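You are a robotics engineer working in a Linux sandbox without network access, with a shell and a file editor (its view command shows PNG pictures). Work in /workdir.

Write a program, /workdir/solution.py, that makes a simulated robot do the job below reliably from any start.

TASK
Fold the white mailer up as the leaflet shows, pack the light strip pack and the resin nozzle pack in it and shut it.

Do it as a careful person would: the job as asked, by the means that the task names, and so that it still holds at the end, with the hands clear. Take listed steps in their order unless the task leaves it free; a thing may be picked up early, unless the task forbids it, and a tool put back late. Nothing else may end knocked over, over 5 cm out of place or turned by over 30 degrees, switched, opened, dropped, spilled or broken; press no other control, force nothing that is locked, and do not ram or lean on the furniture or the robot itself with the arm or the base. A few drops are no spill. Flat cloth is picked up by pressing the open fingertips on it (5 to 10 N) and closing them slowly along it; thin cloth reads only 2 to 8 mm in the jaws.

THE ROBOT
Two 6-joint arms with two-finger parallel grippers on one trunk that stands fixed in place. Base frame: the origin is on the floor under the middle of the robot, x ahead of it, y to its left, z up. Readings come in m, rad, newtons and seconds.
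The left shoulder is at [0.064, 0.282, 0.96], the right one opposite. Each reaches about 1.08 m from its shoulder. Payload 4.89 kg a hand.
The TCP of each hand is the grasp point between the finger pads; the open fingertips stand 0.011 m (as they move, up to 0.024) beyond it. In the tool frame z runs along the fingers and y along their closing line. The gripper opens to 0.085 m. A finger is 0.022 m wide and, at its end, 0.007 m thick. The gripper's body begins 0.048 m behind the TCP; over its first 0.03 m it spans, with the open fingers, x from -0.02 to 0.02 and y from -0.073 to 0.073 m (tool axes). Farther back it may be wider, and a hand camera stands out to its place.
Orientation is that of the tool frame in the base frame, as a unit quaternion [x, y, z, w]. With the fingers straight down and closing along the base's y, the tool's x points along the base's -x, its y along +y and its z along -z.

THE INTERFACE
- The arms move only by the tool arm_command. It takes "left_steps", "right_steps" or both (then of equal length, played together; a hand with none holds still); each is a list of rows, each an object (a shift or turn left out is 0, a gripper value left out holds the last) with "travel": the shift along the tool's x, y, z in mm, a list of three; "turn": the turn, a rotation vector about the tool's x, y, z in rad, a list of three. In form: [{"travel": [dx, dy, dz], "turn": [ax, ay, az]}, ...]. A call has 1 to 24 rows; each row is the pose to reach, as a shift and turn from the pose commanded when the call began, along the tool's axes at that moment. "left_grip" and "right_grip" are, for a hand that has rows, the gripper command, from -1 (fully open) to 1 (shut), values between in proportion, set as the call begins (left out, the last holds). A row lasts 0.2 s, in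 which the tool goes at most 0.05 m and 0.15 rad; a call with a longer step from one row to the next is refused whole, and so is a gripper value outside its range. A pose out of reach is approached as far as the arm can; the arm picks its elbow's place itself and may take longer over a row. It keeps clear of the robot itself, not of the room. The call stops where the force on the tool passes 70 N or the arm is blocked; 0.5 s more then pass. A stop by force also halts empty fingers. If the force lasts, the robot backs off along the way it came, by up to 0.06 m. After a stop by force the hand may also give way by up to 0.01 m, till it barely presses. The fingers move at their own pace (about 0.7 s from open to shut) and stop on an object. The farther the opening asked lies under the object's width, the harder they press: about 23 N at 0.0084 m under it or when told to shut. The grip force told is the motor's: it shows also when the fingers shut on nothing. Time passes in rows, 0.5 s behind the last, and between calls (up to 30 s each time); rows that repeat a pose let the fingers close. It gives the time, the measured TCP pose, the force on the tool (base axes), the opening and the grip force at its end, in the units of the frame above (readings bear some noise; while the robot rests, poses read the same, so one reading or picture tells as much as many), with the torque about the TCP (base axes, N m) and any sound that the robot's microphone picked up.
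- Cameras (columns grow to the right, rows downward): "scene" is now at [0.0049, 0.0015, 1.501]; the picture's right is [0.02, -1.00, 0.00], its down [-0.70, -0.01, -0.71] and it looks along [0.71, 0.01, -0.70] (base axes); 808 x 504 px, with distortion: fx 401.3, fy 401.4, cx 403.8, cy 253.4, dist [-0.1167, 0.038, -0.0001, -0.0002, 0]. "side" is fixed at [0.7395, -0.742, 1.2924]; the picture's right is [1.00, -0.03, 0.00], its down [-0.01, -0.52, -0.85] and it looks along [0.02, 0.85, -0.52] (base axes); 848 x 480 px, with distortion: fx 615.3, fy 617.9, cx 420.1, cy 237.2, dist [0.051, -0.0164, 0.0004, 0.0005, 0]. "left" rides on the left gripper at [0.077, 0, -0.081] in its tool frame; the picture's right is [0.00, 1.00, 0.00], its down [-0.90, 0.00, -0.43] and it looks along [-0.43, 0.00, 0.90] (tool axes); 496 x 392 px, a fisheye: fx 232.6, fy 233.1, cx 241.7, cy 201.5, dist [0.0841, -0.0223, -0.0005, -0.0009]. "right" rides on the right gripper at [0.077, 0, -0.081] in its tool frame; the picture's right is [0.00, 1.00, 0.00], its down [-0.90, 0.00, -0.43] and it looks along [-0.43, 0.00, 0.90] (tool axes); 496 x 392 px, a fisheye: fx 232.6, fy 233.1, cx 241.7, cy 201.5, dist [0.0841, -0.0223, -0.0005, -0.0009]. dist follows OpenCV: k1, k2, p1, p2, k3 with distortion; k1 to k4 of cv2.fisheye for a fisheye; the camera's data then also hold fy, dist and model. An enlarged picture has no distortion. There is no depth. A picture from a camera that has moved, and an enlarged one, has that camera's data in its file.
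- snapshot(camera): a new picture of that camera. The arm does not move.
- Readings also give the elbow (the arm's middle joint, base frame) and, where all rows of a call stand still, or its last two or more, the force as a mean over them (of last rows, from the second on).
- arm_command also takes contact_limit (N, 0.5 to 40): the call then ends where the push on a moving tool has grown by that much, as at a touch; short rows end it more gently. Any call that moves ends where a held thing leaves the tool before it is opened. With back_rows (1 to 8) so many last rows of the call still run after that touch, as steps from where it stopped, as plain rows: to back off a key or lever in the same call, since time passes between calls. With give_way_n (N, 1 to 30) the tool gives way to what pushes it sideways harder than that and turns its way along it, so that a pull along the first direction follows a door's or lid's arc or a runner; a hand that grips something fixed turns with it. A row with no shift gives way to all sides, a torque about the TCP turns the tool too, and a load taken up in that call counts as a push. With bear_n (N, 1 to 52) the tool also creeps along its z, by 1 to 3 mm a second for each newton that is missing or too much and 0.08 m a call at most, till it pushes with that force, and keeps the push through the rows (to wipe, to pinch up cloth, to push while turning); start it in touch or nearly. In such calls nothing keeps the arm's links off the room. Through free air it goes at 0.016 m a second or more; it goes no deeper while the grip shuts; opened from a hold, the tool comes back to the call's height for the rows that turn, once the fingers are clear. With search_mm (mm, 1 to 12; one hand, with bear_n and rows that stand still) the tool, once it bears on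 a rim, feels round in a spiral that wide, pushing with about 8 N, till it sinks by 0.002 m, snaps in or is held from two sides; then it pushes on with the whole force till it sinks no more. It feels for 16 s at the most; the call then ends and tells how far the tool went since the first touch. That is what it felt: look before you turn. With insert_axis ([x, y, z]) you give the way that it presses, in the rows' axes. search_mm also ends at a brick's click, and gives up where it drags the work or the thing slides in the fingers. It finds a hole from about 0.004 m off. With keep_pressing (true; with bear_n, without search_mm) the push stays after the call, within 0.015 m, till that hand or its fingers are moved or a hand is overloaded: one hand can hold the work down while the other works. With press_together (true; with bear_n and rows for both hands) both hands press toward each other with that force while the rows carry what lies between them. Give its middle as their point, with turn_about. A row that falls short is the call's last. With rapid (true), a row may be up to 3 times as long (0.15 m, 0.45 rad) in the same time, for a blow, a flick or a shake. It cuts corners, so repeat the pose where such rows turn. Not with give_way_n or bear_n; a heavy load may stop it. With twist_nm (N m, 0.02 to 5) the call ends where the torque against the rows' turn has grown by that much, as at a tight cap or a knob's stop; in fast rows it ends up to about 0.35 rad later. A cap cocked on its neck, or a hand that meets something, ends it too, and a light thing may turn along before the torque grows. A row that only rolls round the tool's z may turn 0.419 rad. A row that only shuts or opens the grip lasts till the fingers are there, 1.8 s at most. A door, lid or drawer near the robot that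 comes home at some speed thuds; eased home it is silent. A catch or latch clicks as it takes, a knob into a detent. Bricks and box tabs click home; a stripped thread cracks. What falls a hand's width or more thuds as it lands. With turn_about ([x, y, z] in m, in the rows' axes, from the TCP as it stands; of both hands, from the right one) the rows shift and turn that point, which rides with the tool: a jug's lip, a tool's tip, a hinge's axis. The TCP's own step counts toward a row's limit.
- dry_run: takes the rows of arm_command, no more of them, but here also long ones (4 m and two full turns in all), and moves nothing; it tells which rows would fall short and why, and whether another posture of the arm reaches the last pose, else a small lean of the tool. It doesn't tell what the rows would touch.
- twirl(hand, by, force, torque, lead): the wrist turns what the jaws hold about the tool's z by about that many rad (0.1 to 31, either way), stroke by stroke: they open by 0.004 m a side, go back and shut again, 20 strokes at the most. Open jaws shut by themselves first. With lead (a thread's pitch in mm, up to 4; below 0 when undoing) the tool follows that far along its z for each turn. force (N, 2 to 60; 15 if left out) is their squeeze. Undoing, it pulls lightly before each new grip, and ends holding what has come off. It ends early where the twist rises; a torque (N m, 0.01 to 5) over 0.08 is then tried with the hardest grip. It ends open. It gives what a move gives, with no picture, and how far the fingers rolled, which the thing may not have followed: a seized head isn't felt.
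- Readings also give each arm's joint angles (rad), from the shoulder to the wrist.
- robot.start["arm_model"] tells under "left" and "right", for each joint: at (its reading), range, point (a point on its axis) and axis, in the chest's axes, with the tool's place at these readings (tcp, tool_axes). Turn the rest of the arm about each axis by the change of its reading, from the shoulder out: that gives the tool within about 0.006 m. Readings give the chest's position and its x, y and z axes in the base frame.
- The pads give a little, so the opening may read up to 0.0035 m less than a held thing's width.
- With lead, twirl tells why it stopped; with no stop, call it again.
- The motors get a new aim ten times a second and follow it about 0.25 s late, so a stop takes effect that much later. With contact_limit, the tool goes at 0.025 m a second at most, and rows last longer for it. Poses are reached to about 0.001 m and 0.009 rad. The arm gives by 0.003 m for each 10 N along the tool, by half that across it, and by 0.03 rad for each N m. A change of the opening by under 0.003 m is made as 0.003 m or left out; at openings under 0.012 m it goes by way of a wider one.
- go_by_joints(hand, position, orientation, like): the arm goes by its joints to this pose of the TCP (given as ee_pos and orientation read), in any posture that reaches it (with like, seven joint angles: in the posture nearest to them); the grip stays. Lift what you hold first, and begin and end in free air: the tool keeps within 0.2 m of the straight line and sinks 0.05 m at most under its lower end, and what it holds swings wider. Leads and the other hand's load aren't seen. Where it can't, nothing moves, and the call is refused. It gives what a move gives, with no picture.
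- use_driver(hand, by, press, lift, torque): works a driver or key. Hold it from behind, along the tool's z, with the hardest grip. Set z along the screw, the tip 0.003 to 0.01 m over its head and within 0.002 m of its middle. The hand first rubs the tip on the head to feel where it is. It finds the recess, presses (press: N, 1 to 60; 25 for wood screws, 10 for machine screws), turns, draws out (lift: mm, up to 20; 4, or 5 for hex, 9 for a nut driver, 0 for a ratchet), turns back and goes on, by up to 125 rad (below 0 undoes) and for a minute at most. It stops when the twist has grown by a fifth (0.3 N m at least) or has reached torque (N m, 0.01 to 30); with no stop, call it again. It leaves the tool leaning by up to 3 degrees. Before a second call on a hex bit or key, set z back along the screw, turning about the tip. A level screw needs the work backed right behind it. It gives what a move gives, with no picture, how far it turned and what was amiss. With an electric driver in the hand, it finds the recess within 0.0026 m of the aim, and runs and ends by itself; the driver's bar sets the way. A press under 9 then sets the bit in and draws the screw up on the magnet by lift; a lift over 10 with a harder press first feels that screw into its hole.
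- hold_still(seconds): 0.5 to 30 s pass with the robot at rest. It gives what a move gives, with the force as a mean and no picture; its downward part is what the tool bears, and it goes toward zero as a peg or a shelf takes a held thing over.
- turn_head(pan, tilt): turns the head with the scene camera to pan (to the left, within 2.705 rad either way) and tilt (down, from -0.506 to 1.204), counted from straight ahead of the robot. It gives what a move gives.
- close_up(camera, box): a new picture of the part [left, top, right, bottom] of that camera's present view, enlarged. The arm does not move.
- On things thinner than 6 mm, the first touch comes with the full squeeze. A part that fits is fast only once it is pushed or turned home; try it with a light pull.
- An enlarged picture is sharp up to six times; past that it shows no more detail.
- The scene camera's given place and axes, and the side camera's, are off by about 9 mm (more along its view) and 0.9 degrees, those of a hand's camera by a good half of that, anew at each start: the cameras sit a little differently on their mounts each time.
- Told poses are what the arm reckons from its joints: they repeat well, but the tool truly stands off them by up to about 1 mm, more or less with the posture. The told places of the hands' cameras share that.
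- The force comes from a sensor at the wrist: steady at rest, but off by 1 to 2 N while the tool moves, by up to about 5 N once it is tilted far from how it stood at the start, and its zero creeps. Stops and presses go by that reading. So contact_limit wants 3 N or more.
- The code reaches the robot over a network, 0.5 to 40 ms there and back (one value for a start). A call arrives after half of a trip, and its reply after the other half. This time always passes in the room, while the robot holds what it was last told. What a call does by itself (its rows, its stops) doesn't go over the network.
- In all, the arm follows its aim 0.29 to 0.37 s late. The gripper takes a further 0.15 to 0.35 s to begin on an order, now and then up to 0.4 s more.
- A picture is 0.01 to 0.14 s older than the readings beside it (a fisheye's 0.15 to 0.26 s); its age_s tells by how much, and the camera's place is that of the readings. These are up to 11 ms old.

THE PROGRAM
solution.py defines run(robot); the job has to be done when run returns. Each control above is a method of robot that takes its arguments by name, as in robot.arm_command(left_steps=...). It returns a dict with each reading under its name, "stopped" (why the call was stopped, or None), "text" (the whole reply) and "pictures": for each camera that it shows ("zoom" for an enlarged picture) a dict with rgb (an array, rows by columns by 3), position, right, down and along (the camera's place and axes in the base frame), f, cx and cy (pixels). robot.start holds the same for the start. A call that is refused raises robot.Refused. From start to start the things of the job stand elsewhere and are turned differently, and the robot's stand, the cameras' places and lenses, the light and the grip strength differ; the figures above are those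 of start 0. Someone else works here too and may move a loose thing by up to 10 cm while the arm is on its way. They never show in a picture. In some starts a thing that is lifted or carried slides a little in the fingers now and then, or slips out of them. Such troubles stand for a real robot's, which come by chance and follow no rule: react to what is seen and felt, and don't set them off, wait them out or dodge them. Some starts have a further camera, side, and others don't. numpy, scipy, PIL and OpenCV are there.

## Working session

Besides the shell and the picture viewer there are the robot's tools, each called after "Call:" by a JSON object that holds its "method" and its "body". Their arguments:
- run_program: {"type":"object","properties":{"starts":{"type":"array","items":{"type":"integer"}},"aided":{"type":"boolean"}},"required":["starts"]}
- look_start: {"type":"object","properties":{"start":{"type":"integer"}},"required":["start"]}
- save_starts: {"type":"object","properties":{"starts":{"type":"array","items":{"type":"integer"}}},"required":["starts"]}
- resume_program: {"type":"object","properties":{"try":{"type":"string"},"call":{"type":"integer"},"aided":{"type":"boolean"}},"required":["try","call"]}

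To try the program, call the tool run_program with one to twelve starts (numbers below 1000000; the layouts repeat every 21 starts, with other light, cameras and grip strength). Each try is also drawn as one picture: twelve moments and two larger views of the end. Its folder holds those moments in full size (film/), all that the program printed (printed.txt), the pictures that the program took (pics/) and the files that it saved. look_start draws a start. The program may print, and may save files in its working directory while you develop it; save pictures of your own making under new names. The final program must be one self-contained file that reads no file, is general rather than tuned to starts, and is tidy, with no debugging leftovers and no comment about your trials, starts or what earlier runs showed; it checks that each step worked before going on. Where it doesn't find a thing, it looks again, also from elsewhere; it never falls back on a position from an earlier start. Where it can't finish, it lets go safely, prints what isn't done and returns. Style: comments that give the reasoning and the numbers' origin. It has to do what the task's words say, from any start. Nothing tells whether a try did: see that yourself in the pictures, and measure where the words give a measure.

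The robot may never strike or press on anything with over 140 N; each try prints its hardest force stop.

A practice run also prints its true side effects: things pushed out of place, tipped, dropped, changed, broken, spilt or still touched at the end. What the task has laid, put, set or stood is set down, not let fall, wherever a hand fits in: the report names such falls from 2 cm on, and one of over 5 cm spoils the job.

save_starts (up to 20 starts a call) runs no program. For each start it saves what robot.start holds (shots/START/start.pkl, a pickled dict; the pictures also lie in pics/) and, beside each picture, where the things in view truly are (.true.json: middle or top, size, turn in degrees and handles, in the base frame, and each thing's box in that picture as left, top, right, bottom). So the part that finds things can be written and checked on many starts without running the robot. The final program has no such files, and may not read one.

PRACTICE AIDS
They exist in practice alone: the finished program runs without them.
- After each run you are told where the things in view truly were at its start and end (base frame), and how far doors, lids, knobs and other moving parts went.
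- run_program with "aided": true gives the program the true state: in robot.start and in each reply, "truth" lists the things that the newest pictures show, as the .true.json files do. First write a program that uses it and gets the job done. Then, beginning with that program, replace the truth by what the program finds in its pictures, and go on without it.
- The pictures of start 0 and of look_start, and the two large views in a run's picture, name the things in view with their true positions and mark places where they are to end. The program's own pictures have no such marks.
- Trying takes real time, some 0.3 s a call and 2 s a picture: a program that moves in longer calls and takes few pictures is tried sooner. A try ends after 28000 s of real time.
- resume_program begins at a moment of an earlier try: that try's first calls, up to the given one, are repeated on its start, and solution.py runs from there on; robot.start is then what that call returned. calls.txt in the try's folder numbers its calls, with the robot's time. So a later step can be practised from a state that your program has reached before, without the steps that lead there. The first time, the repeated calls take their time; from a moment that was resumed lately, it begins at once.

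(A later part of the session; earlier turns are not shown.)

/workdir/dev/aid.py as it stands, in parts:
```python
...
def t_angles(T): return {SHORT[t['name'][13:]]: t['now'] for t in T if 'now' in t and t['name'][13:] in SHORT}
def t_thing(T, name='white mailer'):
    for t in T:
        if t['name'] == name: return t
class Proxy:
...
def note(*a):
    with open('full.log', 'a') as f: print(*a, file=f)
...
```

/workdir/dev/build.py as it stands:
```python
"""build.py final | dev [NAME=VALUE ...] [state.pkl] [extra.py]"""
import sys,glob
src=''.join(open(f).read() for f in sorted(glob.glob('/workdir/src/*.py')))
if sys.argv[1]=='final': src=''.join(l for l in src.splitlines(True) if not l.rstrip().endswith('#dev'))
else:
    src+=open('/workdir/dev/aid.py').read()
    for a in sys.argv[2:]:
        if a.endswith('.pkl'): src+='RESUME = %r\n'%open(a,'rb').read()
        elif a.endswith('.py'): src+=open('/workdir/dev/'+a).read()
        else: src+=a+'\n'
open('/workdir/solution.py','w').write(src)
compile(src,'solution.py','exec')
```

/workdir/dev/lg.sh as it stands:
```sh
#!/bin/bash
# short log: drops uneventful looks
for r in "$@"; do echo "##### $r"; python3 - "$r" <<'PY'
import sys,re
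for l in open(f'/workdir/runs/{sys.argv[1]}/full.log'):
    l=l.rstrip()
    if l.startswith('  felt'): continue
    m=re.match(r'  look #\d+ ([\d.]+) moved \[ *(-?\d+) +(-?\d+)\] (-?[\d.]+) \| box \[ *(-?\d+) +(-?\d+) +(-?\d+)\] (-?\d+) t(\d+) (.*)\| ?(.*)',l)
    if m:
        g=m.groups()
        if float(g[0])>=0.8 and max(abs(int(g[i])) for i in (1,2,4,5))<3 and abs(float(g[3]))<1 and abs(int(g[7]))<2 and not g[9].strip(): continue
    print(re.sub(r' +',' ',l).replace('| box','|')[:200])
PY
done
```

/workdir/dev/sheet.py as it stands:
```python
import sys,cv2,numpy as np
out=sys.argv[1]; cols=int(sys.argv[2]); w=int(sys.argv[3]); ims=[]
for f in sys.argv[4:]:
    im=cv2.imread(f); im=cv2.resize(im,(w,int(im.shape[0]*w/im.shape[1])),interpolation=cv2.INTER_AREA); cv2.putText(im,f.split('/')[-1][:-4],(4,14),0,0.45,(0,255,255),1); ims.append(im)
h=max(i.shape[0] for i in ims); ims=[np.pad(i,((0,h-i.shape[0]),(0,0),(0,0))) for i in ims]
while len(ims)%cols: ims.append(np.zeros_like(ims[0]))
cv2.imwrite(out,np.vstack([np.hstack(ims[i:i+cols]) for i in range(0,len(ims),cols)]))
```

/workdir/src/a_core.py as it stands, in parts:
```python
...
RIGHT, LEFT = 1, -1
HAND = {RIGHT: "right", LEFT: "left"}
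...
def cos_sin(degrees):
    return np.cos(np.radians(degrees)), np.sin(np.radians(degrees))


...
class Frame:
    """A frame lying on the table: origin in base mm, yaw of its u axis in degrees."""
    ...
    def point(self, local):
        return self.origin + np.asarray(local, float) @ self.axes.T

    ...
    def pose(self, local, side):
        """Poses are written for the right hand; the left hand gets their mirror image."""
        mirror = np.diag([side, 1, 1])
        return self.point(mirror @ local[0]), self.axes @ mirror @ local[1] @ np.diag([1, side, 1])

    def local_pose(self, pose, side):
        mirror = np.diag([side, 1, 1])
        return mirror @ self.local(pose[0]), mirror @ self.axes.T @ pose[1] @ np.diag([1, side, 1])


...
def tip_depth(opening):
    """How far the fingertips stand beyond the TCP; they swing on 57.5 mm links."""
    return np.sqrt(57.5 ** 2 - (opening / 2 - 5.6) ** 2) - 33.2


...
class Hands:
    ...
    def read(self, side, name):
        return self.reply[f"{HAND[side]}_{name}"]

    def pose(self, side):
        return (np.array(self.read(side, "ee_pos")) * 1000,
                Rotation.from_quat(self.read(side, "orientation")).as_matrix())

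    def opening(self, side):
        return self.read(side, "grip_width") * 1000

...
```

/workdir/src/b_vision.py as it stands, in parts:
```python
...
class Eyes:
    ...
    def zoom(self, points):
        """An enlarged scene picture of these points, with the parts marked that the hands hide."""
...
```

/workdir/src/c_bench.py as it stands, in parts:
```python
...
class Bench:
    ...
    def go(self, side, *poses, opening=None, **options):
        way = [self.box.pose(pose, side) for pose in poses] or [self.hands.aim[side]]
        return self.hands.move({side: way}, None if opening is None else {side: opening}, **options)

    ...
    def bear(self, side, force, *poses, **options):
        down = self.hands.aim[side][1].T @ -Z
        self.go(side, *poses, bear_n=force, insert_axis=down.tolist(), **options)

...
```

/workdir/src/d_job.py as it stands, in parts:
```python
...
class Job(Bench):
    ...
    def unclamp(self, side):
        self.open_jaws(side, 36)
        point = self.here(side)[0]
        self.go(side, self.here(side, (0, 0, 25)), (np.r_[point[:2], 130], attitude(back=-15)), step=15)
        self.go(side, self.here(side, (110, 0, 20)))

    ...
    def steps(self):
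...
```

```bash
cd /workdir && dev/lg.sh 048_start12 | sed -n '/lock the left/,$p' | head -60; dev/lg.sh 048_start17 | sed -n '/lock the left/,$p' | head -50; ls runs/048_start17 runs/048_start17/pics | head -120
```

```text
== fold and lock the left wall #217 t=430 real 699
 look #220 0.93 moved [0 0] 0.0 | [ 2 -2 4] -0 t0 front=82 back=80 | Rbe:94/87 Rwing:6/0
 side up: #231 t=452 [ 93 -16 87] F [ 2 0 -1] w0 box [2 4 3] -3 t0 Lin=4 Ltop=6 Lfe=90 Lout=90 Lbe=90
 look #234 0.96 moved [0 5] -3.5 | [ 2 -1 3] 0 t0 Lin=1 Lfe=84 Lbe=86 | Rbe:94/87 Rwing:6/0 Lout:47/nan
 ears down: #242 t=471 [86 8 11] F [ 1 -4 25] w3 box [1 0 4] 0 t0 Rfe=89 Rbe=89 front=91 back=93 Ltop=1 Lfe=87
 lid back: #246 t=481 [ 45 78 135] F [ 1 -2 0] w0 box [1 2 3] -1 t0 lid=-27 Lbe=88
 look #248 0.83 moved [-1 3] -0.9 | [ 2 -1 4] 0 t0 lid=-11 | front:91/91 back:92/92 lid:-10/-11 Rfe:90/89 Rbe:90/90
 rolled: #253 t=496 [70 18 38] F [-1 0 2] w40 box [ 2 -1 3] 0 t0 Ltop=59 Lin=76 Lbe=90 Lfe=90
 touch: #259 t=505 [84 18 17] F [-2 1 0] w10 box [ 1 -1 4] 0 t0 Lin=120
 w 9.3 g0.0 clicks 0: #262 t=510 [84 17 14] F [-3 -2 21] w10 box [ 1 -1 3] 0 t0 Lin=110 Ltop=69
 w 8.5 g0.8 clicks 0: #266 t=518 [84 17 14] F [-2 -2 23] w10 box [ 1 -1 3] 0 t0
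 w 10.0 g0.7 clicks 0: #270 t=525 [84 17 14] F [-3 -2 23] w10 box [ 1 -1 3] 0 t0
 w 9.0 g0.6 clicks 0: #274 t=532 [84 18 14] F [-3 -1 23] w10 box [ 1 -1 3] 0 t0
 w 8.0 g4.1 clicks 0: #278 t=540 [84 18 15] F [-3 0 23] w9 box [ 1 -1 3] 0 t0
 w 9.5 g1.6 clicks 0: #282 t=548 [84 18 14] F [-3 -2 23] w9 box [ 1 -1 3] 0 t0
 look #290 0.91 moved [ 0 -1] 0.6 | [ 2 -1 3] 0 t0 Ltop=40 Lin=70 Lout=51 Rfe=86 Lbe=86 Rbe=87 Lfe=84 | Rfe:94/86 Lfe:86/84 Lbe:5/86 Lout:51/51 Ltop:39/40 Lin:72/70
TROUBLE the left inner wall has not locked ['side_wall:1181']
 trouble: #291 t=567 [197 -1 120] F [-1 -1 0] w36 box [ 2 -1 3] 0 t0
== fold and lock the left wall #296 t=587 real 1071
 look #299 0.78 moved [0 0] -0.0 | [ 2 -1 3] 0 t0 front=87 back=84 | Rfe:94/86 Lbe:6/86
 look #301 0.78 moved [0 0] 0.0 | [ 2 -1 3] 0 t0 | Rfe:94/86 Lbe:6/86
 look #303 0.78 moved [0 0] 0.0 | [ 2 -1 3] 0 t0 | Rfe:94/86 Lbe:6/86
 look #311 0.93 moved [2 4] 0.4 | [ 1 -1 3] -0 t0 | Lbe:7/86
 look #313 0.78 moved [0 0] -0.0 | [ 1 -1 3] -0 t0 back=77 | lid:-16/-10 Lbe:7/86
 look #315 0.78 moved [0 0] -0.0 | [ 1 -1 3] -0 t0 | lid:-16/-10 Lbe:7/86
 look #317 0.78 moved [0 0] -0.0 | [ 1 -1 3] -0 t0 | lid:-16/-10 Lbe:7/86
 ears down: #338 t=690 [85 8 11] F [ 1 -7 25] w3 box [1 1 4] -0 t0 Rfe=90 Rbe=90 front=92 back=91 Lfe=88
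 rolled: #344 t=706 [72 19 46] F [ 6 7 16] w48 box [ 1 -1 3] -0 t0 Lin=77 Lbe=104 Ltop=42 Lout=56 Lfe=109
 touch: #349 t=714 [84 15 36] F [-1 -1 4] w52 box [ 1 -2 3] 1 t0 Lin=73 Lbe=87 Lout=48 Lfe=88 Ltop=48
 w 9.3 g3.5 clicks 0: #354 t=725 [85 18 34] F [ 0 5 20] w51 box [ 1 -2 3] 1 t0 Lin=71 Lout=46 Ltop=51
 w 8.5 g4.4 clicks 0: #361 t=743 [85 19 34] F [ 3 10 20] w48 box [ 1 -2 3] 1 t0 Lin=66 Lout=44 Ltop=56
 w 10.0 g3.6 clicks 0: #369 t=763 [86 19 36] F [ 3 3 15] w41 box [ 1 -2 3] 1 t0 Lin=72 Ltop=51
 w 9.0 g3.8 clicks 0: #376 t=782 [85 19 37] F [ 2 5 17] w39 box [ 1 -2 3] 2 t0 Lin=73
 w 8.0 g3.9 clicks 0: #384 t=802 [86 19 37] F [ 2 6 15] w37 box [ 1 -2 3] 2 t0 Lin=76 Lout=42 Ltop=48
 w 9.5 g3.4 clicks 0: #393 t=823 [85 19 37] F [ 3 4 12] w36 box [ 1 -2 3] 2 t0
 look #401 0.89 moved [-1 -1] 0.8 | [ 2 -2 3] -0 t0 Ltop=40 Lin=70 Lout=44 Rfe=86 Rbe=87 Lfe=84 | Lfe:94/84 Lbe:90/86 Lout:42/44 Ltop:65/40 Lin:46/70
TROUBLE the left inner wall has not locked ['side_wall:1181']
 trouble: #402 t=846 [196 -1 118] F [-1 0 0] w36 box [ 2 -2 3] -0 t0
END #402 real 1604
== fold and lock the left wall #182 t=375 real 608
 look #185 0.93 moved [0 0] -0.0 | [-1 0 2] -0 t0 front=81 back=79 | Rbe:93/86 Rwing:86/0
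 side up: #196 t=399 [ 95 -16 87] F [1 1 1] w0 box [-1 5 1] -3 t0 Lin=4 Ltop=5 Lfe=90 Lout=90 Lbe=90
 look #199 0.96 moved [0 4] -2.7 | [-1 0 1] -0 t0 Lin=1 Ltop=1 Lfe=86 | Rbe:93/86 Rwing:86/0 Lout:47/nan
 ears down: #206 t=417 [85 8 9] F [ 3 -6 24] w3 box [-1 1 2] -0 t0 Rfe=90 Rbe=90 front=93 back=93 Lfe=88
 lid back: #210 t=426 [ 47 79 135] F [ 1 -2 2] w0 box [-1 3 2] -0 t0 lid=-27 Lbe=88
 look #212 0.80 moved [0 3] -0.5 | [-1 1 2] -0 t0 lid=-11 | front:92/92 back:93/93 lid:-12/-11 Rfe:90/90 Rbe:90/90 Rwing:86/0
 rolled: #217 t=442 [71 19 39] F [0 0 5] w40 box [-1 0 1] -0 t0 Ltop=53 Lin=79 Lbe=90 Lfe=90
 touch: #222 t=450 [84 19 15] F [-1 -1 2] w12 box [-1 0 2] -0 t0 Lin=122 Ltop=54
 w 9.3 g3.2 clicks 0: #225 t=455 [86 18 13] F [ 0 -2 22] w10 box [-1 0 1] -0 t0 Lin=118 Ltop=61
 w 8.5 g16.4 clicks 0: #229 t=463 [86 19 13] F [ 1 0 23] w9 box [-1 0 1] -0 t0 Lin=112 Ltop=68
 w 10.0 g1.3 clicks 0: #233 t=470 [85 18 12] F [ 2 -1 23] w11 box [-1 0 1] -0 t0 Lin=109 Ltop=69
 w 9.0 g12.6 clicks 0: #237 t=478 [86 19 13] F [ 1 0 23] w9 box [-1 0 1] -0 t0 Lin=111
 w 8.0 g5.2 clicks 0: #241 t=486 [86 19 13] F [ 1 0 23] w9 box [-1 0 1] -0 t0
 w 9.5 g0.9 clicks 0: #245 t=494 [85 18 12] F [ 2 -2 23] w10 box [-1 0 1] -0 t0 Lin=109
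 look #253 0.87 moved [ 0 -2] 0.8 | [-1 0 1] -1 t0 Ltop=40 Lin=71 Lout=52 Rfe=85 Rbe=86 Lbe=85 Lfe=86 | Rfe:92/85 Rbe:92/86 Rwing:7/0 Lfe:90/86 Lbe:6/85 Lout:51/52 Ltop:30/40 Lin:89/71
TROUBLE the left inner wall has not locked ['side_wall:1181']
 trouble: #254 t=512 [195 -1 119] F [1 0 0] w35 box [-1 0 1] -1 t0
== fold and lock the left wall #259 t=531 real 976
 look #262 0.77 moved [0 0] 0.0 | [0 0 1] -1 t0 front=86 back=83 | Rfe:94/85 Rwing:6/0 Lfe:94/86 Lbe:16/85 Ltop:30/40 Lin:89/71
 look #264 0.77 moved [0 0] 0.0 | [0 0 1] -1 t0 | Rwing:6/0 Lbe:8/85 Ltop:30/40 Lin:89/71
 look #266 0.77 moved [0 0] 0.0 | [0 0 1] -1 t0 | Rwing:6/0 Lbe:8/85 Ltop:30/40 Lin:89/71
 look #274 0.94 moved [2 3] 0.1 | [-1 0 1] -0 t0 | Lbe:8/84 Ltop:29/40 Lin:88/71
 look #276 0.79 moved [0 0] -0.0 | [-1 0 1] -0 t0 back=76 | lid:-17/-10 Rwing:78/0 Lbe:14/84 Ltop:27/40 Lin:90/71
 look #278 0.79 moved [0 0] -0.0 | [-1 0 1] -0 t0 | lid:-17/-10 Rwing:78/0 Lbe:14/84 Ltop:27/40 Lin:90/71
 look #280 0.79 moved [0 0] -0.0 | [-1 0 1] -0 t0 | lid:-17/-10 Rwing:78/0 Lbe:14/84 Ltop:27/40 Lin:90/71
 ears down: #302 t=636 [85 7 8] F [ 2 -6 24] w3 box [0 1 2] -0 t0 Rfe=90 Rbe=90 front=92 back=92 Lfe=88 Lbe=88
 rolled: #308 t=651 [73 20 45] F [ 8 8 20] w46 box [0 0 1] -0 t0 Lin=76 Lbe=100 Lout=55 Ltop=44 Lfe=101
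 touch: #313 t=658 [86 19 36] F [ 2 -1 8] w35 box [0 0 1] 1 t0 Lin=69 Lbe=88 Lout=41 Lfe=88 Ltop=54
 w 9.3 g12.4 clicks 0: #316 t=668 [86 20 35] F [ 5 -2 23] w35 box [0 0 1] 1 t0 Lin=71
 w 8.5 g11.5 clicks 0: #320 t=685 [86 20 36] F [ 2 1 23] w35 box [0 0 1] 1 t0 Lin=73 Lout=40 Ltop=51
 w 10.0 g11.9 clicks 0: #324 t=702 [86 20 36] F [ 2 1 23] w35 box [0 0 1] 1 t0 Lin=75 Ltop=49
 w 9.0 g11.2 clicks 0: #328 t=719 [86 20 36] F [ 2 1 23] w35 box [0 0 1] 1 t0 Lin=77
 w 8.0 g10.7 clicks 0: #332 t=736 [86 20 35] F [ 1 1 23] w35 box [0 0 1] 1 t0 Ltop=47
 w 9.5 g10.7 clicks 0: #337 t=754 [86 20 36] F [ 5 7 17] w35 box [0 1 2] 1 t0
 look #345 0.84 moved [ 0 -2] 1.4 | [-1 0 1] -1 t0 Lin=68 Ltop=38 Lbe=85 Rfe=85 Rbe=86 Lfe=86 | Rwing:5/0 Lfe:81/86 Lbe:84/85 Lout:30/41 Ltop:94/38 Lin:102/68
TROUBLE the left inner wall has not locked ['side_wall:1181']
 trouble: #346 t=773 [194 -2 120] F [1 0 0] w36 box [-1 0 1] -1 t0
END #346 real 1500
runs/048_start17:
calls.log
calls.txt
data.pkl
film
film.png
full.log
pics
printed.txt
solution.py
state_0.pkl
state_127.pkl
state_154.pkl
state_182.pkl
state_259.pkl
state_71.pkl

runs/048_start17/pics:
000_left.json
000_left.png
000_right.json
000_right.png
000_scene.json
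000_scene.png
000_side.json
000_side.png
002_scene.json
002_scene.png
003_zoom.json
003_zoom.png
004_zoom.json
004_zoom.png
007_right.json
007_right.png
011_right.json
011_right.png
015_right.json
015_right.png
017_zoom.json
017_zoom.png
018_scene.json
018_scene.png
019_zoom.json
019_zoom.png
020_zoom.json
020_zoom.png
021_zoom.json
021_zoom.png
025_right.json
025_right.png
030_zoom.json
030_zoom.png
039_zoom.json
039_zoom.png
040_zoom.json
040_zoom.png
041_zoom.json
041_zoom.png
043_zoom.json
043_zoom.png
056_zoom.json
056_zoom.png
057_zoom.json
057_zoom.png
058_zoom.json
058_zoom.png
060_zoom.json
060_zoom.png
071_zoom.json
071_zoom.png
072_zoom.json
072_zoom.png
075_right.json
075_right.png
079_right.json
079_right.png
083_right.json
083_right.png
085_zoom.json
085_zoom.png
086_zoom.json
086_zoom.png
089_zoom.json
089_zoom.png
093_zoom.json
093_zoom.png
100_zoom.json
100_zoom.png
112_zoom.json
112_zoom.png
121_zoom.json
121_zoom.png
126_zoom.json
126_zoom.png
129_zoom.json
129_zoom.png
137_zoom.json
137_zoom.png
146_zoom.json
146_zoom.png
151_zoom.json
151_zoom.png
156_zoom.json
156_zoom.png
161_zoom.json
161_zoom.png
171_zoom.json
171_zoom.png
182_zoom.json
182_zoom.png
188_zoom.json
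188_zoom.png
193_zoom.json
193_zoom.png
203_zoom.json
203_zoom.png
214_zoom.json
214_zoom.png
218_zoom.json
218_zoom.png
```

```bash
cd /workdir && cat runs/031_start18/printed.txt | cut -c1-260 | head -60; ls runs/031_start18 runs/031_start18/pics; ls dev
```

```text
start: t=349 [86 18 13] F [10 -3 24] w9 box [0 0 1] 0 t0 Rin=110 Rout=90 Lfe=91 Rtop=70 Rfe=90 Lbe=92 front=91 back=91 Rwing=7
w 11.5: t=352 [85 17 12] F [10 -3 24] w11 box [0 0 2] 0 t0 Rin=107 Rtop=72
11.2 0.0 71.7 107.3 89.8
w 10.5: t=355 [85 18 12] F [ 9 -2 23] w11 box [0 0 1] 0 t0 
11.2 0.0 72.0 107.0 89.7
    ['heard: click, click']
w 9.5: t=358 [85 17 11] F [ 7 -1 23] w10 box [0 0 1] 0 t0 Rin=97 Rtop=83
10.4 5.6 82.9 97.0 89.6
opened: t=360 [84 17 11] F [ 4 -2 20] w36 box [0 0 2] 0 t0 Rin=93 Rtop=87
up: t=362 [83 16 27] F [ 0 -1 -2] w36 box [1 0 1] 0 t0 Rtop=86
runs/031_start18:
calls.log
calls.txt
film
film.png
pics
printed.txt
solution.py

runs/031_start18/pics:
245_zoom.json
245_zoom.png
246_scene.json
246_scene.png
248_scene.json
248_scene.png
249_zoom.json
249_zoom.png
251_zoom.json
251_zoom.png
253_zoom.json
253_zoom.png
255_zoom.json
255_zoom.png
257_zoom.json
257_zoom.png
259_zoom.json
259_zoom.png
aid.py
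build.py
camlib.py
chk.py
e1.py
e2.py
e3.py
e4.py
e5.py
e6.py
e7.py
fake.py
fk.py
fk2.py
geo.py
lg.sh
m1.py
m2.py
m3.py
m4.py
m5.py
m6.py
m7.py
m8.py
sheet.py
top.py
vlib.py
x1.py
x2.py
x3.py
xlib.py
```

```bash
cd /workdir && tail -60 runs/031_start18/solution.py | cut -c1-200; echo ------; cat runs/030_start18/printed.txt | cut -c1-220; tail -50 runs/030_start18/solution.py | cut -c1-200
```

```text
        axes = attitude(back=lean)
        self.go(side, tips_at((89.6 - opening / 2, 18, 26), axes, opening), step=4, still=2)
        self.log('down', side)
        self.go(side, tips_at((84.7, 18, 22), axes), opening=0, step=4, still=6)
        self.log('pinched', side)
        self.go(side, self.here(side, (0, 0, 8)), opening=36, still=4)
        self.log('opened', side)


np.set_printoptions(precision=1, suppress=True, linewidth=200)
SHORT={'front wall':'front','back wall':'back','lid':'lid','tuck flap':'tuck'}
for s_,n_ in (('right ','R'),('left ','L')):
    for a_,b_ in (('front ear','fe'),('back ear','be'),('lid wing','wing'),('outer wall','out'),('wall top','top'),('inner wall','in')): SHORT[s_+a_]=n_+b_
def t_angles(r):
    return {SHORT.get(t['name'].replace('white mailer ',''),t['name']):t['now'] for t in r.get('truth',[]) if 'now' in t}
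def t_thing(r,name='white mailer'):
    for t in r.get('truth',[]):
        if t['name']==name: return t
def t_frame(r):
    m=t_thing(r); return Frame([m['centre'][0]*1000,m['centre'][1]*1000,730],m['yaw'])
def _log(self,tag,side=RIGHT,box=None):
    H=self.hands; p,R=self.box.local_pose(H.pose(side),side); w=H.opening(side)
    F=self.box.axes.T@H.force(side)*[side,1,1]
    r=H.robot.close_up(camera='scene',box=box or self.view())
    m=t_thing(r); A=t_angles(r); self.A=A
    d='' if m is None else ' box %s %.0f t%s'%(self.box.local(np.array(m['centre'])*1000).round().astype(int),m['yaw']-self.box.yaw,m['tilt'])
    old=getattr(self,'seen',{}); ch=' '.join(f'{k}={v:.0f}' for k,v in A.items() if abs(v-old.get(k,0))>=0.8)
    self.seen={**old,**{k:v for k,v in A.items() if abs(v-old.get(k,0))>=0.8}}
    print(f"{tag}: t={H.reply['time_s']:.0f}",(p+R@[0,0,tip_depth(w)]).round().astype(int),'F',F.round().astype(int),'w%.0f'%w+d,ch,flush=True)
    self.truth=r
def _view(self):
    c=self.hands.robot.snapshot(camera='scene')['pictures']['scene'] if not hasattr(self,'cam0') else self.cam0
    self.cam0=c
    P=self.box.point([0,10,50])/1000-c['position']; x=c['cx']+c['f']*(P@c['right'])/(P@c['along']); y=c['cy']+c['f']*(P@c['down'])/(P@c['along'])
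    return [int(x-100),int(y-75),int(x+100),int(y+55)]
def _look(self):
    r=self.hands.robot.snapshot(camera='scene'); self.box=t_frame(r); self.A=t_angles(r); self.truth=r
Job.log=_log; Job.view=_view; Job.look=_look
_call=Hands.call
def _logged_call(self,rows,openings,options):
    why=_call(self,rows,openings,options)
    if 'ound' in self.reply['text'] or 'click' in self.reply['text']: print('   ',[l for l in self.reply['text'].split('\n') if 'ound' in l or 'click' in l])
    with open('calls.log','a') as f:
        extra=[l for l in self.reply['text'].split('\n') if not re.match(r'(left_|right_|time_s|chest|head|truth)',l)]
        f.write('t=%.1f %s n=%d %s %s e=%s | %s\n'%(self.reply['time_s'],list(rows),len(next(iter(rows.values()))),openings,{k:v for k,v in options.items() if k!='insert_axis'},[(self.pose(s)[0]-self.
    return why
Hands.call=_logged_call

def run(robot):
    j=Job(robot); j.look(); side=RIGHT; axes=attitude(back=-38)
    j.go(side, j.here(side,(-1.5,0,-4)), still=3); j.log('start')
    for w in (11.5,10.5,9.5):
        j.go(side, opening=w, still=10)
        j.log('w %.1f'%w, side); print(j.hands.opening(side), j.hands.read(side,'grip_force'), j.A['Rtop'], j.A['Rin'], j.A['Rout'])
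        if j.A['Rtop']>80: break
    j.go(side, opening=36, still=4)
    j.log('opened', side)
    j.hands.aim[side]=j.hands.pose(side)
    j.go(side, j.here(side, (0, 0, 25)), still=4)
    j.log('up', side)
------
        if t['name']==name: return t
def t_frame(r):
    m=t_thing(r); return Frame([m['centre'][0]*1000,m['centre'][1]*1000,730],m['yaw'])
def _log(self,tag,side=RIGHT,box=None):
    H=self.hands; p,R=self.box.local_pose(H.pose(side),side); w=H.opening(side)
    F=self.box.axes.T@H.force(side)*[side,1,1]
    r=H.robot.close_up(camera='scene',box=box or self.view())
    m=t_thing(r); A=t_angles(r); self.A=A
    d='' if m is None else ' box %s %.0f t%s'%(self.box.local(np.array(m['centre'])*1000).round().astype(int),m['yaw']-self.box.yaw,m['tilt'])
    old=getattr(self,'seen',{}); ch=' '.join(f'{k}={v:.0f}' for k,v in A.items() if abs(v-old.get(k,0))>=0.8)
    self.seen={**old,**{k:v for k,v in A.items() if abs(v-old.get(k,0))>=0.8}}
    print(f"{tag}: t={H.reply['time_s']:.0f}",(p+R@[0,0,tip_depth(w)]).round().astype(int),'F',F.round().astype(int),'w%.0f'%w+d,ch,flush=True)
    self.truth=r
def _view(self):
    c=self.hands.robot.snapshot(camera='scene')['pictures']['scene'] if not hasattr(self,'cam0') else self.cam0
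    self.cam0=c
    P=self.box.point([0,10,50])/1000-c['position']; x=c['cx']+c['f']*(P@c['right'])/(P@c['along']); y=c['cy']+c['f']*(P@c['down'])/(P@c['along'])
    return [int(x-100),int(y-75),int(x+100),int(y+55)]
def _look(self):
    r=self.hands.robot.snapshot(camera='scene'); self.box=t_frame(r); self.A=t_angles(r); self.truth=r
Job.log=_log; Job.view=_view; Job.look=_look
_call=Hands.call
def _logged_call(self,rows,openings,options):
    why=_call(self,rows,openings,options)
    if 'ound' in self.reply['text'] or 'click' in self.reply['text']: print('   ',[l for l in self.reply['text'].split('\n') if 'ound' in l or 'click' in l])
    with open('calls.log','a') as f:
        extra=[l for l in self.reply['text'].split('\n') if not re.match(r'(left_|right_|time_s|chest|head|truth)',l)]
        f.write('t=%.1f %s n=%d %s %s e=%s | %s\n'%(self.reply['time_s'],list(rows),len(next(iter(rows.values()))),openings,{k:v for k,v in options.items() if k!='insert_axis'},[(self.pose(s)[0]-self.
    return why
Hands.call=_logged_call

def aim_cam(j,side,cam,P,half):
    c=j.hands.robot.snapshot(camera=cam)['pictures'][cam]
    Q=j.box.point(P)/1000-c['position']; X,Y,Zc=Q@c['right'],Q@c['down'],Q@c['along']
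    r=np.hypot(X,Y); k=(np.arctan2(r,Zc)*(1+0.08*np.arctan2(r,Zc)**2)/r) if cam!='scene' else 1/Zc
    x,y=c['cx']+c['f']*X*k,c['cy']+c['f']*Y*k
    j.hands.robot.close_up(camera=cam,box=[int(x-half),int(y-half*0.8),int(x+half),int(y+half*0.8)])
def run(robot):
    j=Job(robot); j.look(); side=LEFT
    j.go(LEFT,opening=36,still=4); j.hands.aim[LEFT]=j.hands.pose(LEFT)
    j.go(LEFT,(j.here(LEFT,(0,0,30))[0],attitude(back=-22)),(j.here(LEFT,(0,0,100))[0],attitude(back=-15)))
    # camera outward and low, looking at the left flap's tabs
    ax=attitude(out=35,spin=90)
    j.travel(LEFT,tips_at((150,20,12),ax,0),0,height=130)
    aim_cam(j,LEFT,'left',(-210,28,1),45)
    # look into the box at the right inner wall's foot
    ax=attitude(out=15,spin=90,back=-10)
    j.travel(LEFT,tips_at((28,-30,66),ax,85),85,height=130)
    aim_cam(j,LEFT,'left',(81,0,5),60)
    aim_cam(j,LEFT,'left',(81,-28,5),30)
```

```bash
cd /workdir && ls runs/048_start17/pics | grep zoom.png | tr '\n' ' '; sed -n '/#21[0-9]/,/#25/p' runs/048_start17/calls.log | cut -c1-260
```

```text
003_zoom.png 004_zoom.png 017_zoom.png 019_zoom.png 020_zoom.png 021_zoom.png 030_zoom.png 039_zoom.png 040_zoom.png 041_zoom.png 043_zoom.png 056_zoom.png 057_zoom.png 058_zoom.png 060_zoom.png 071_zoom.png 072_zoom.png 085_zoom.png 086_zoom.png 089_zoom.png 093_zoom.png 100_zoom.png 112_zoom.png 121_zoom.png 126_zoom.png 129_zoom.png 137_zoom.png 146_zoom.png 151_zoom.png 156_zoom.png 161_zoom.png 171_zoom.png 182_zoom.png 188_zoom.png 193_zoom.png 203_zoom.png 214_zoom.png 218_zoom.png 220_zoom.png 224_zoom.png 232_zoom.png 235_zoom.png 243_zoom.png 247_zoom.png 249_zoom.png 255_zoom.png 260_zoom.png 263_zoom.png 268_zoom.png 272_zoom.png 276_zoom.png 280_zoom.png 285_zoom.png 293_zoom.png 294_zoom.png 301_zoom.png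 303_zoom.png 305_zoom.png 307_zoom.png 315_zoom.png 317_zoom.png 319_zoom.png 321_zoom.png 329_zoom.png 331_zoom.png 335_zoom.png 344_zoom.png 345_zoom.png 350_zoom.png 356_zoom.png 359_zoom.png 363_zoom.png 368_zoom.png 372_zoom.png 377_zoom.png 382_zoom.png 391_zoom.png 392_zoom.png #211 t=428.1 [-1] n=6 {} {} e=[[1.2, 1.1, -0.2]] F=[[-2.0, -2.0, 32.0], [1.0, -0.0, 1.0]] | 
#213 t=432.5 [-1] n=9 {-1: 40} {} e=[[1.1, 1.1, -0.8]] F=[[-1.0, -1.0, 33.0], [1.0, -0.0, 1.0]] | 
#214 t=433.6 [-1] n=2 {} {} e=[[0.8, 1.7, 0.9]] F=[[-1.0, -1.0, 30.0], [1.0, 4.0, 6.0]] | 
#215 t=439.0 [-1] n=24 {} {} e=[[1.2, 1.4, 0.7]] F=[[-1.0, -2.0, 32.0], [1.0, 3.0, 2.0]] | 
#216 t=442.0 [-1] n=12 {} {} e=[[1.2, 0.7, 2.1]] F=[[-1.0, -1.0, 32.0], [0.0, -0.0, 5.0]] | 
#218 t=444.1 [-1] n=7 {} {} e=[[0.8, 1.6, 1.9]] F=[[-1.0, -1.0, 32.0], [1.0, 3.0, 7.0]] | 
#219 t=445.9 [-1] n=6 {-1: 22} {} e=[[0.4, 0.1, 0.1]] F=[[-1.0, -1.0, 32.0], [0.0, -1.0, 1.0]] | 
#220 t=447.9 [-1] n=7 {-1: 12} {} e=[[0.6, 0.6, -0.6]] F=[[-1.0, -2.0, 32.0], [1.0, -3.0, -1.0]] | 
#221 t=450.1 [-1] n=10 {} {'contact_limit': 6} e=[[0.6, -0.2, 0.0]] F=[[0.0, -1.0, 31.0], [-1.0, -1.0, 2.0]] | stopped in row 8 (left hand): the force on the tool changed by as much as was asked; the commanded pose now lies on the row's line, as far along as t
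#223 t=452.2 [-1] n=7 {-1: 9.3} {} e=[[0.7, 0.7, -0.4]] F=[[0.0, -1.0, 32.0], [1.0, -3.0, 2.0]] | 
#224 t=455.0 [-1] n=11 {} {'bear_n': 25} e=[[0.5, 0.7, 0.0]] F=[[1.0, -0.0, 31.0], [-2.0, -0.0, 22.0]] | 
#226 t=457.5 [-1] n=9 {-1: 13} {'bear_n': 5} e=[[0.7, 0.5, 0.0]] F=[[0.0, -0.0, 31.0], [-1.0, -1.0, 9.0]] | 
#227 t=459.9 [-1] n=7 {-1: 8.5} {} e=[[0.7, 1.1, 0.0]] F=[[0.0, -1.0, 31.0], [1.0, 0.0, 5.0]] | 
#228 t=462.7 [-1] n=11 {} {'bear_n': 25} e=[[0.7, 1.1, 0.0]] F=[[1.0, -0.0, 31.0], [-0.0, 1.0, 23.0]] | 
#230 t=465.4 [-1] n=9 {-1: 13} {'bear_n': 5} e=[[0.5, 0.9, 0.0]] F=[[1.0, -0.0, 31.0], [-1.0, -0.0, 6.0]] | 
#231 t=467.4 [-1] n=7 {-1: 10} {} e=[[0.7, 0.7, 0.1]] F=[[1.0, -0.0, 31.0], [-0.0, -0.0, 6.0]] | 
#232 t=470.2 [-1] n=11 {} {'bear_n': 25} e=[[0.6, 0.6, 0.0]] F=[[1.0, -0.0, 31.0], [-1.0, 2.0, 23.0]] | 
#234 t=472.7 [-1] n=9 {-1: 13} {'bear_n': 5} e=[[0.8, 0.8, 0.0]] F=[[1.0, -1.0, 31.0], [-0.0, 1.0, 7.0]] | 
#235 t=475.3 [-1] n=7 {-1: 9} {} e=[[0.7, 1.1, -0.1]] F=[[1.0, -1.0, 31.0], [0.0, 1.0, 6.0]] | 
#236 t=478.1 [-1] n=11 {} {'bear_n': 25} e=[[0.8, 1.1, 0.0]] F=[[1.0, -0.0, 31.0], [-0.0, 1.0, 23.0]] | 
#238 t=481.0 [-1] n=9 {-1: 13} {'bear_n': 5} e=[[0.8, 1.0, 0.0]] F=[[1.0, -1.0, 31.0], [-0.0, 1.0, 7.0]] | 
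#239 t=483.5 [-1] n=7 {-1: 8} {} e=[[0.8, 1.1, -0.1]] F=[[1.0, -1.0, 31.0], [-1.0, 0.0, 5.0]] | 
#240 t=486.3 [-1] n=11 {} {'bear_n': 25} e=[[0.8, 1.1, 0.0]] F=[[1.0, -0.0, 31.0], [1.0, 1.0, 23.0]] | 
#242 t=489.0 [-1] n=9 {-1: 13} {'bear_n': 5} e=[[0.7, 1.0, 0.0]] F=[[1.0, -1.0, 31.0], [-0.0, 0.0, 7.0]] | 
#243 t=491.0 [-1] n=7 {-1: 9.5} {} e=[[0.6, 0.9, 0.1]] F=[[1.0, -1.0, 31.0], [1.0, 0.0, 6.0]] | 
#244 t=493.8 [-1] n=11 {} {'bear_n': 25} e=[[0.3, 0.6, 0.0]] F=[[1.0, -1.0, 31.0], [-2.0, 2.0, 23.0]] | 
#246 t=496.3 [-1] n=9 {-1: 13} {'bear_n': 5} e=[[0.8, 0.5, 0.0]] F=[[1.0, -1.0, 31.0], [-0.0, 1.0, 8.0]] | 
#247 t=498.5 [-1] n=5 {-1: 36} {} e=[[0.9, 0.5, 0.3]] F=[[1.0, -1.0, 31.0], [-1.0, 1.0, 4.0]] | 
#248 t=500.6 [-1] n=7 {} {} e=[[-1.1, -0.3, -1.1]] F=[[-0.0, -2.0, 31.0], [1.0, -0.0, -0.0]] | 
#249 t=501.8 [-1] n=3 {} {} e=[[-1.2, -0.2, -0.6]] F=[[-0.0, -3.0, 31.0], [1.0, -0.0, 0.0]] | 
#250 t=508.2 [1] n=5 {1: 36} {} e=[[2.5, 0.8, -5.3]] F=[[6.0, -1.0, 21.0], [1.0, -0.0, 1.0]] | 
```

```bash
cd /workdir && python3 dev/sheet.py /tmp/s1.png 2 800 runs/048_start17/pics/{220,224,235,247}_zoom.png; python3 dev/sheet.py /tmp/s2.png 2 800 runs/031_start18/pics/{249,251,253,255}_zoom.png
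```

```text
(no output)
```

View /tmp/s1.png

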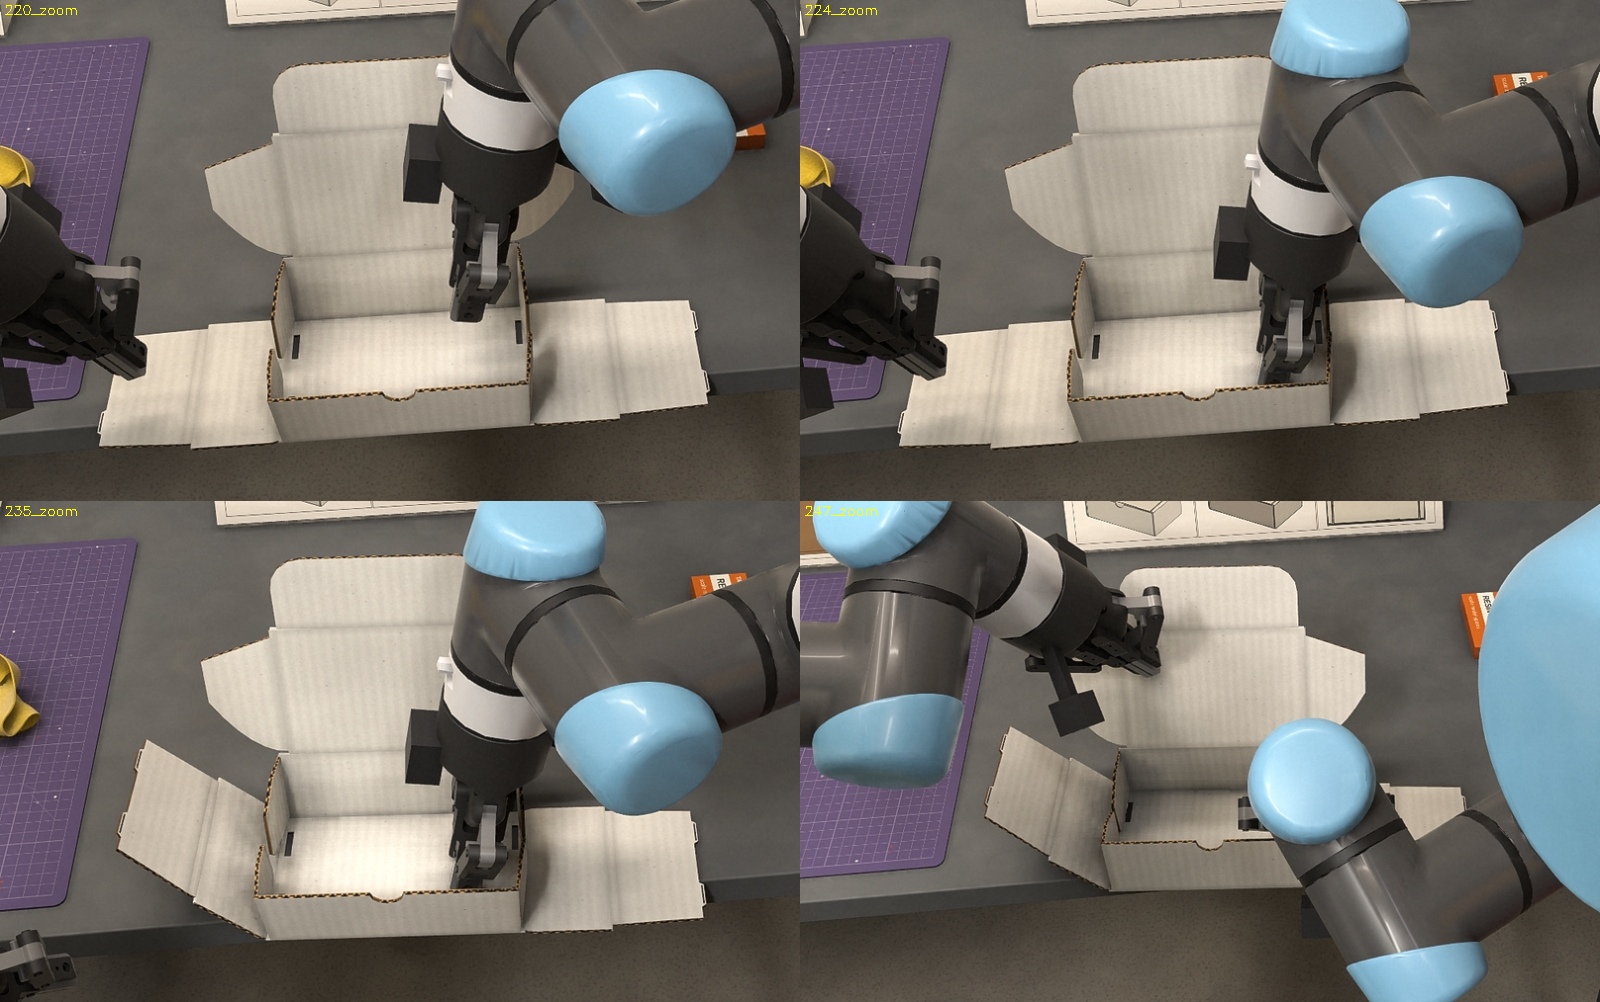

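View /tmp/s2.png

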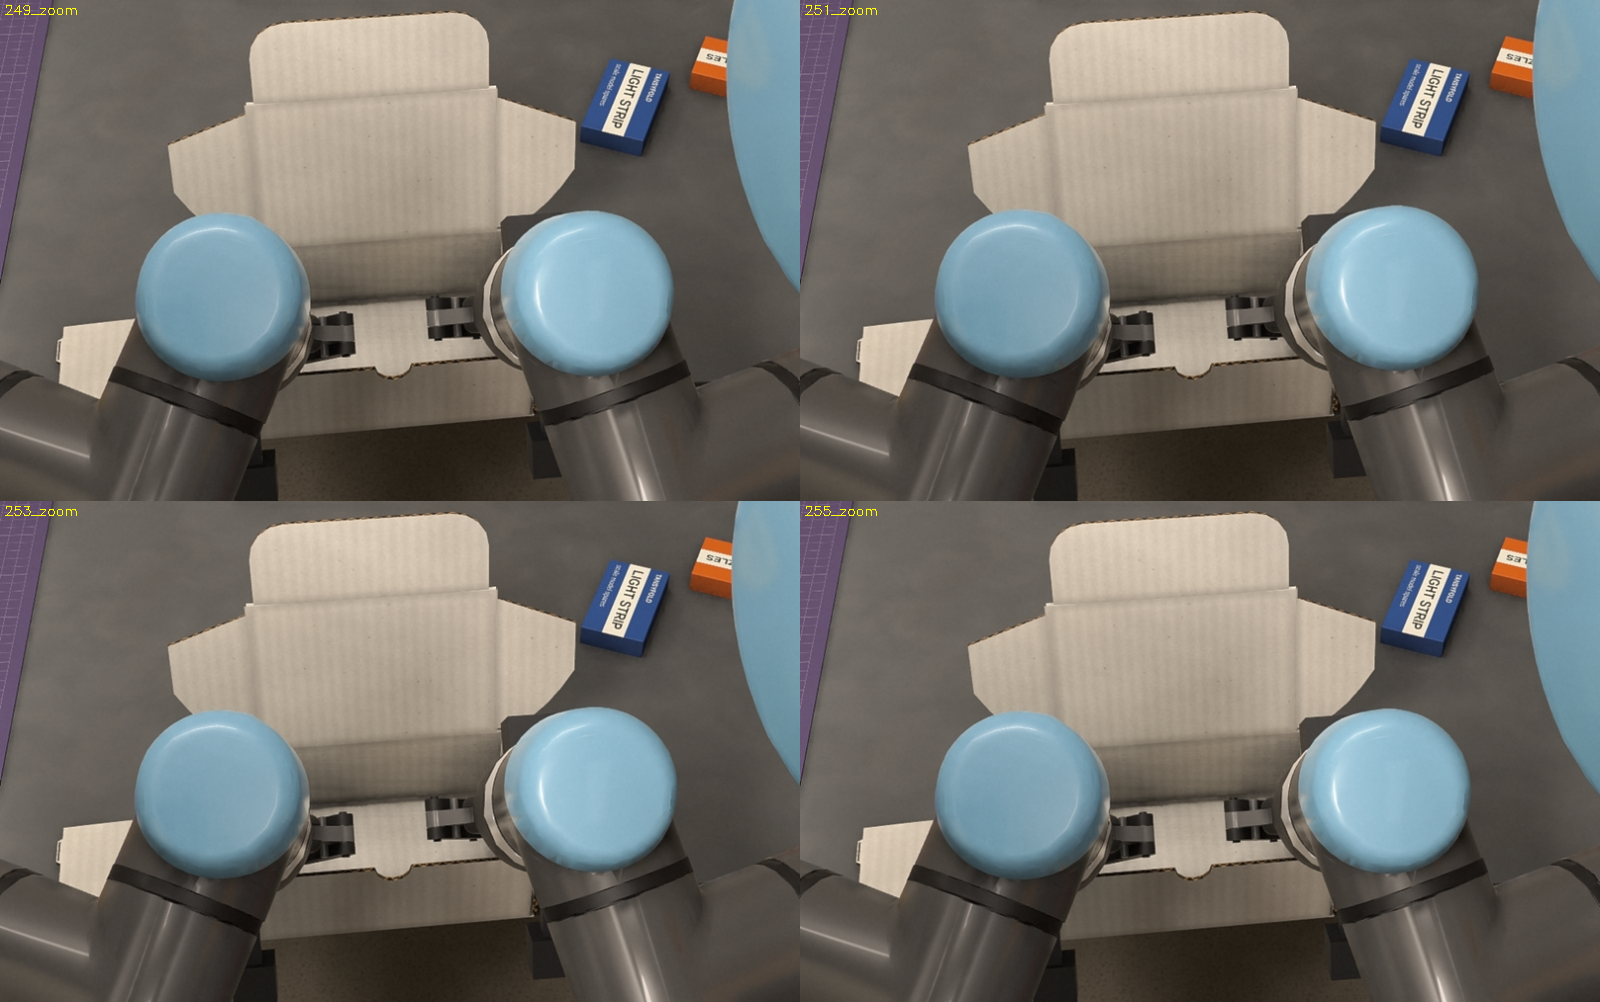

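```bash
cd /workdir && cat > dev/xl.py <<'EOF'
def setup(robot):
    p = Proxy(robot); job = Job(p); job.resumed(job.steps()); H = job.hands
    H.aim = {s: H.pose(s) for s in HAND}
    return p, job, H
def true_box(job):
    job.eyes.zoom(job.box.point([(-200, -110, 0), (200, 110, 220)])); m = t_thing(job.hands.robot.T)
    job.box = Frame([m['centre'][0]*1000, m['centre'][1]*1000, 730], m['yaw'])
def fine(job, tag, side):
    H = job.hands; p, R = job.box.local_pose(H.pose(side), side); w = H.opening(side)
    F = job.box.axes.T @ H.force(side) * [side, 1, 1]
    job.eyes.zoom(job.box.point([(-200, -110, 0), (200, 110, 220)])); A = t_angles(H.robot.T)
    o, t, i = (A.get(f'{HAND[side]} {n}', np.nan) for n in ('wall', 'top', 'inner'))
    tab = np.array([88.2, 1.4]) + 58.9 * np.array(cos_sin(o)) + 7 * np.array(cos_sin(o + t)) + 59.2 * np.array(cos_sin(o + t + i))
    note(f"  {tag}: #{H.robot.n}", (p + R @ [0, 0, tip_depth(w)]).round(1), 'F', F.round().astype(int), 'w%.1f g%.1f' % (w, H.read(side, 'grip_force')), 'out %.1f top %.1f in %.1f' % (o, t, i), 'tab', tab.round(1),
         'fe %.0f be %.0f front %.0f back %.0f' % tuple(A.get(k, np.nan) for k in (f'{HAND[side]} front ear', f'{HAND[side]} back ear', 'front', 'back')))
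EOF
cat > dev/x4.py <<'EOF'
def run(robot):
    p, job, H = setup(robot); side = LEFT
    true_box(job); fine(job, 'start', side)
    for force in (25, 35, 45):
        job.go(side, opening=14, still=4)
        job.bear(side, force, still=12); fine(job, 'bear %d' % force, side)
        for w in (10.5, 9.5, 8.5):
            job.go(side, opening=w, still=8); fine(job, 'w %.1f' % w, side)
            if H.clicks: break
        if H.clicks: break
    job.unclamp(side); fine(job, 'end', side)
EOF
python3 dev/build.py dev runs/048_start17/state_182.pkl xl.py x4.py
```

```text
(no output)
```

Call:
{"method": "resume_program", "body": {"try": "048_start17", "call": 221, "aided": true}}

```text
start 17: the program crashed; ended at 494 s after 30 calls; force stops 0; side effects: mailer is still touched; mailer right front ear is still touched; mailer right back ear is still touched; mailer right side is still touched; mailer left roll is still touched; mailer left inner is still touched; picture: runs/049_start17/film.png
truly, at the start (base frame, m): white mailer middle [0.707, 0.073, 0.732], turned -97.0 degrees; light strip pack middle [0.676, -0.297, 0.738], turned 178.0 degrees; white mailer inside top [0.711, 0.072, 0.733], turned -97.0 degrees; resin nozzle pack middle [0.865, -0.172, 0.738], turned 127.0 degrees; white mailer left front ear middle [0.638, 0.19, 0.732], turned to -0.0 degrees (shut 90.0, open 0.0); white mailer front wall middle [0.624, 0.082, 0.732], turned to -0.0 degrees (shut 90.0, open 0.0); white mailer left outer wall middle [0.72, 0.19, 0.732], turned to 0.9 degrees (shut 90.0, open 0.0); white mailer right front ear middle [0.613, -0.026, 0.732], turned to 0.0 degrees (shut 90.0, open 0.0); white mailer left wall top middle [0.724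, 0.223, 0.732], turned to 0.1 degrees (shut 90.0, open 0.0); white mailer left inner wall middle [0.728, 0.255, 0.733], turned to 0.1 degrees (shut 90.0, open 0.0); white mailer right inner wall middle [0.686, -0.109, 0.732], turned to 0.0 degrees (shut 90.0, open 0.0); white mailer right outer wall middle [0.693, -0.044, 0.732], turned to 0.0 degrees (shut 90.0, open 0.0); white mailer left back ear middle [0.801, 0.171, 0.731], turned to 0.0 degrees (shut 90.0, open 0.0); white mailer back wall middle [0.79, 0.063, 0.731], turned to 0.0 degrees (shut 90.0, open 0.0); white mailer right wall top middle [0.69, -0.077, 0.732], turned to -0.0 degrees (shut 90.0, open 0.0)
truly, at the end (base frame, m): white mailer middle [0.621, 0.051, 0.731], turned -94.0 degrees; light strip pack middle [0.676, -0.297, 0.738], turned 178.0 degrees; white mailer inside top [0.625, 0.051, 0.733], turned -94.0 degrees; resin nozzle pack middle [0.864, -0.229, 0.738], turned 180.0 degrees; white mailer left outer wall middle [0.627, 0.14, 0.761], turned to 89.3 degrees (shut 90.0, open 0.0); white mailer left inner wall middle [0.626, 0.126, 0.766], turned to 105.2 degrees (shut 90.0, open 0.0); white mailer right front ear middle [0.586, -0.032, 0.759], turned to 90.1 degrees (shut 90.0, open 0.0); white mailer left back ear middle [0.656, 0.134, 0.759], turned to 89.5 degrees (shut 90.0, open 0.0); white mailer left wall top middle [0.626, 0.137, 0.792], turned to 60.1 degrees (shut 90.0, open 0.0); white mailer left front ear middle [0.597, 0.138, 0.759], turned to 89.5 degrees (shut 90.0, open 0.0); white mailer right back ear middle [0.645, -0.035, 0.759], turned to 90.2 degrees (shut 90.0, open 0.0); white mailer right outer wall middle [0.613, -0.067, 0.732], turned to 0.0 degrees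 (shut 90.0, open 0.0); white mailer right wall top middle [0.611, -0.099, 0.732], turned to -0.1 degrees (shut 90.0, open 0.0); white mailer front wall middle [0.568, 0.055, 0.761], turned to 91.5 degrees (shut 90.0, open 0.0); white mailer back wall middle [0.674, 0.048, 0.761], turned to 91.4 degrees (shut 90.0, open 0.0); white mailer left lid wing middle [0.689, 0.145, 0.843], turned to -1.4 degrees (shut 90.0, open 0.0)
truly, parts that move: white mailer left front ear turns from 90 (shut) to 0 (open) degrees: -0 at the start, -19.6 to 146.3 on the way, 89.5 at the end; white mailer front wall turns from 90 (shut) to 0 (open) degrees: -0 at the start, -0 to 143.4 on the way, 91.5 at the end; white mailer left outer wall turns from 90 (shut) to 0 (open) degrees: 0.9 at the start, -0 to 90.5 on the way, 89.3 at the end; white mailer right front ear turns from 90 (shut) to 0 (open) degrees: 0 at the start, -19.6 to 145.2 on the way, 90.1 at the end; white mailer left wall top turns from 90 (shut) to 0 (open) degrees: 0.1 at the start, -0.2 to 70.1 on the way, 60.1 at the end; white mailer left inner wall turns from 90 (shut) to 0 (open) degrees: 0.1 at the start, -0 to 122 on the way, 105.2 at the end; white mailer right inner wall turns from 90 (shut) to 0 (open) degrees: 0 at the start, 0 to 0.1 on the way, 0.1 at the end; white mailer right outer wall turns from 90 (shut) to 0 (open) degrees: 0 at the start, 0 to 0.8 on the way, 0 at the end
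Traceback (most recent call last):
  File "solution.py", line 1575, in run
    job.unclamp(side); fine(job, 'end', side)
    ~~~~~~~~~~~^^^^^^
  File "solution.py", line 1209, in unclamp
    self.open_jaws(side, 36)
    ~~~~~~~~~~~~~~^^^^^^^^^^
  File "solution.py", line 666, in open_jaws
    self.go(side, opening=opening, still=4)
    ~~~~~~~^^^^^^^^^^^^^^^^^^^^^^^^^^^^^^^^
  File "solution.py", line 638, in go
    return self.hands.move({side: way}, None if opening is None else {side: opening}, **options)
           ~~~~~~~~~~~~~~~^^^^^^^^^^^^^^^^^^^^^^^^^^^^^^^^^^^^^^^^^^^^^^^^^^^^^^^^^^^^^^^^^^^^^^
  File "solution.py", line 195, in move
    raise Trouble(f"a hand was stopped ({why})")
<run_path>.Trouble: a hand was stopped (out of reach)
```

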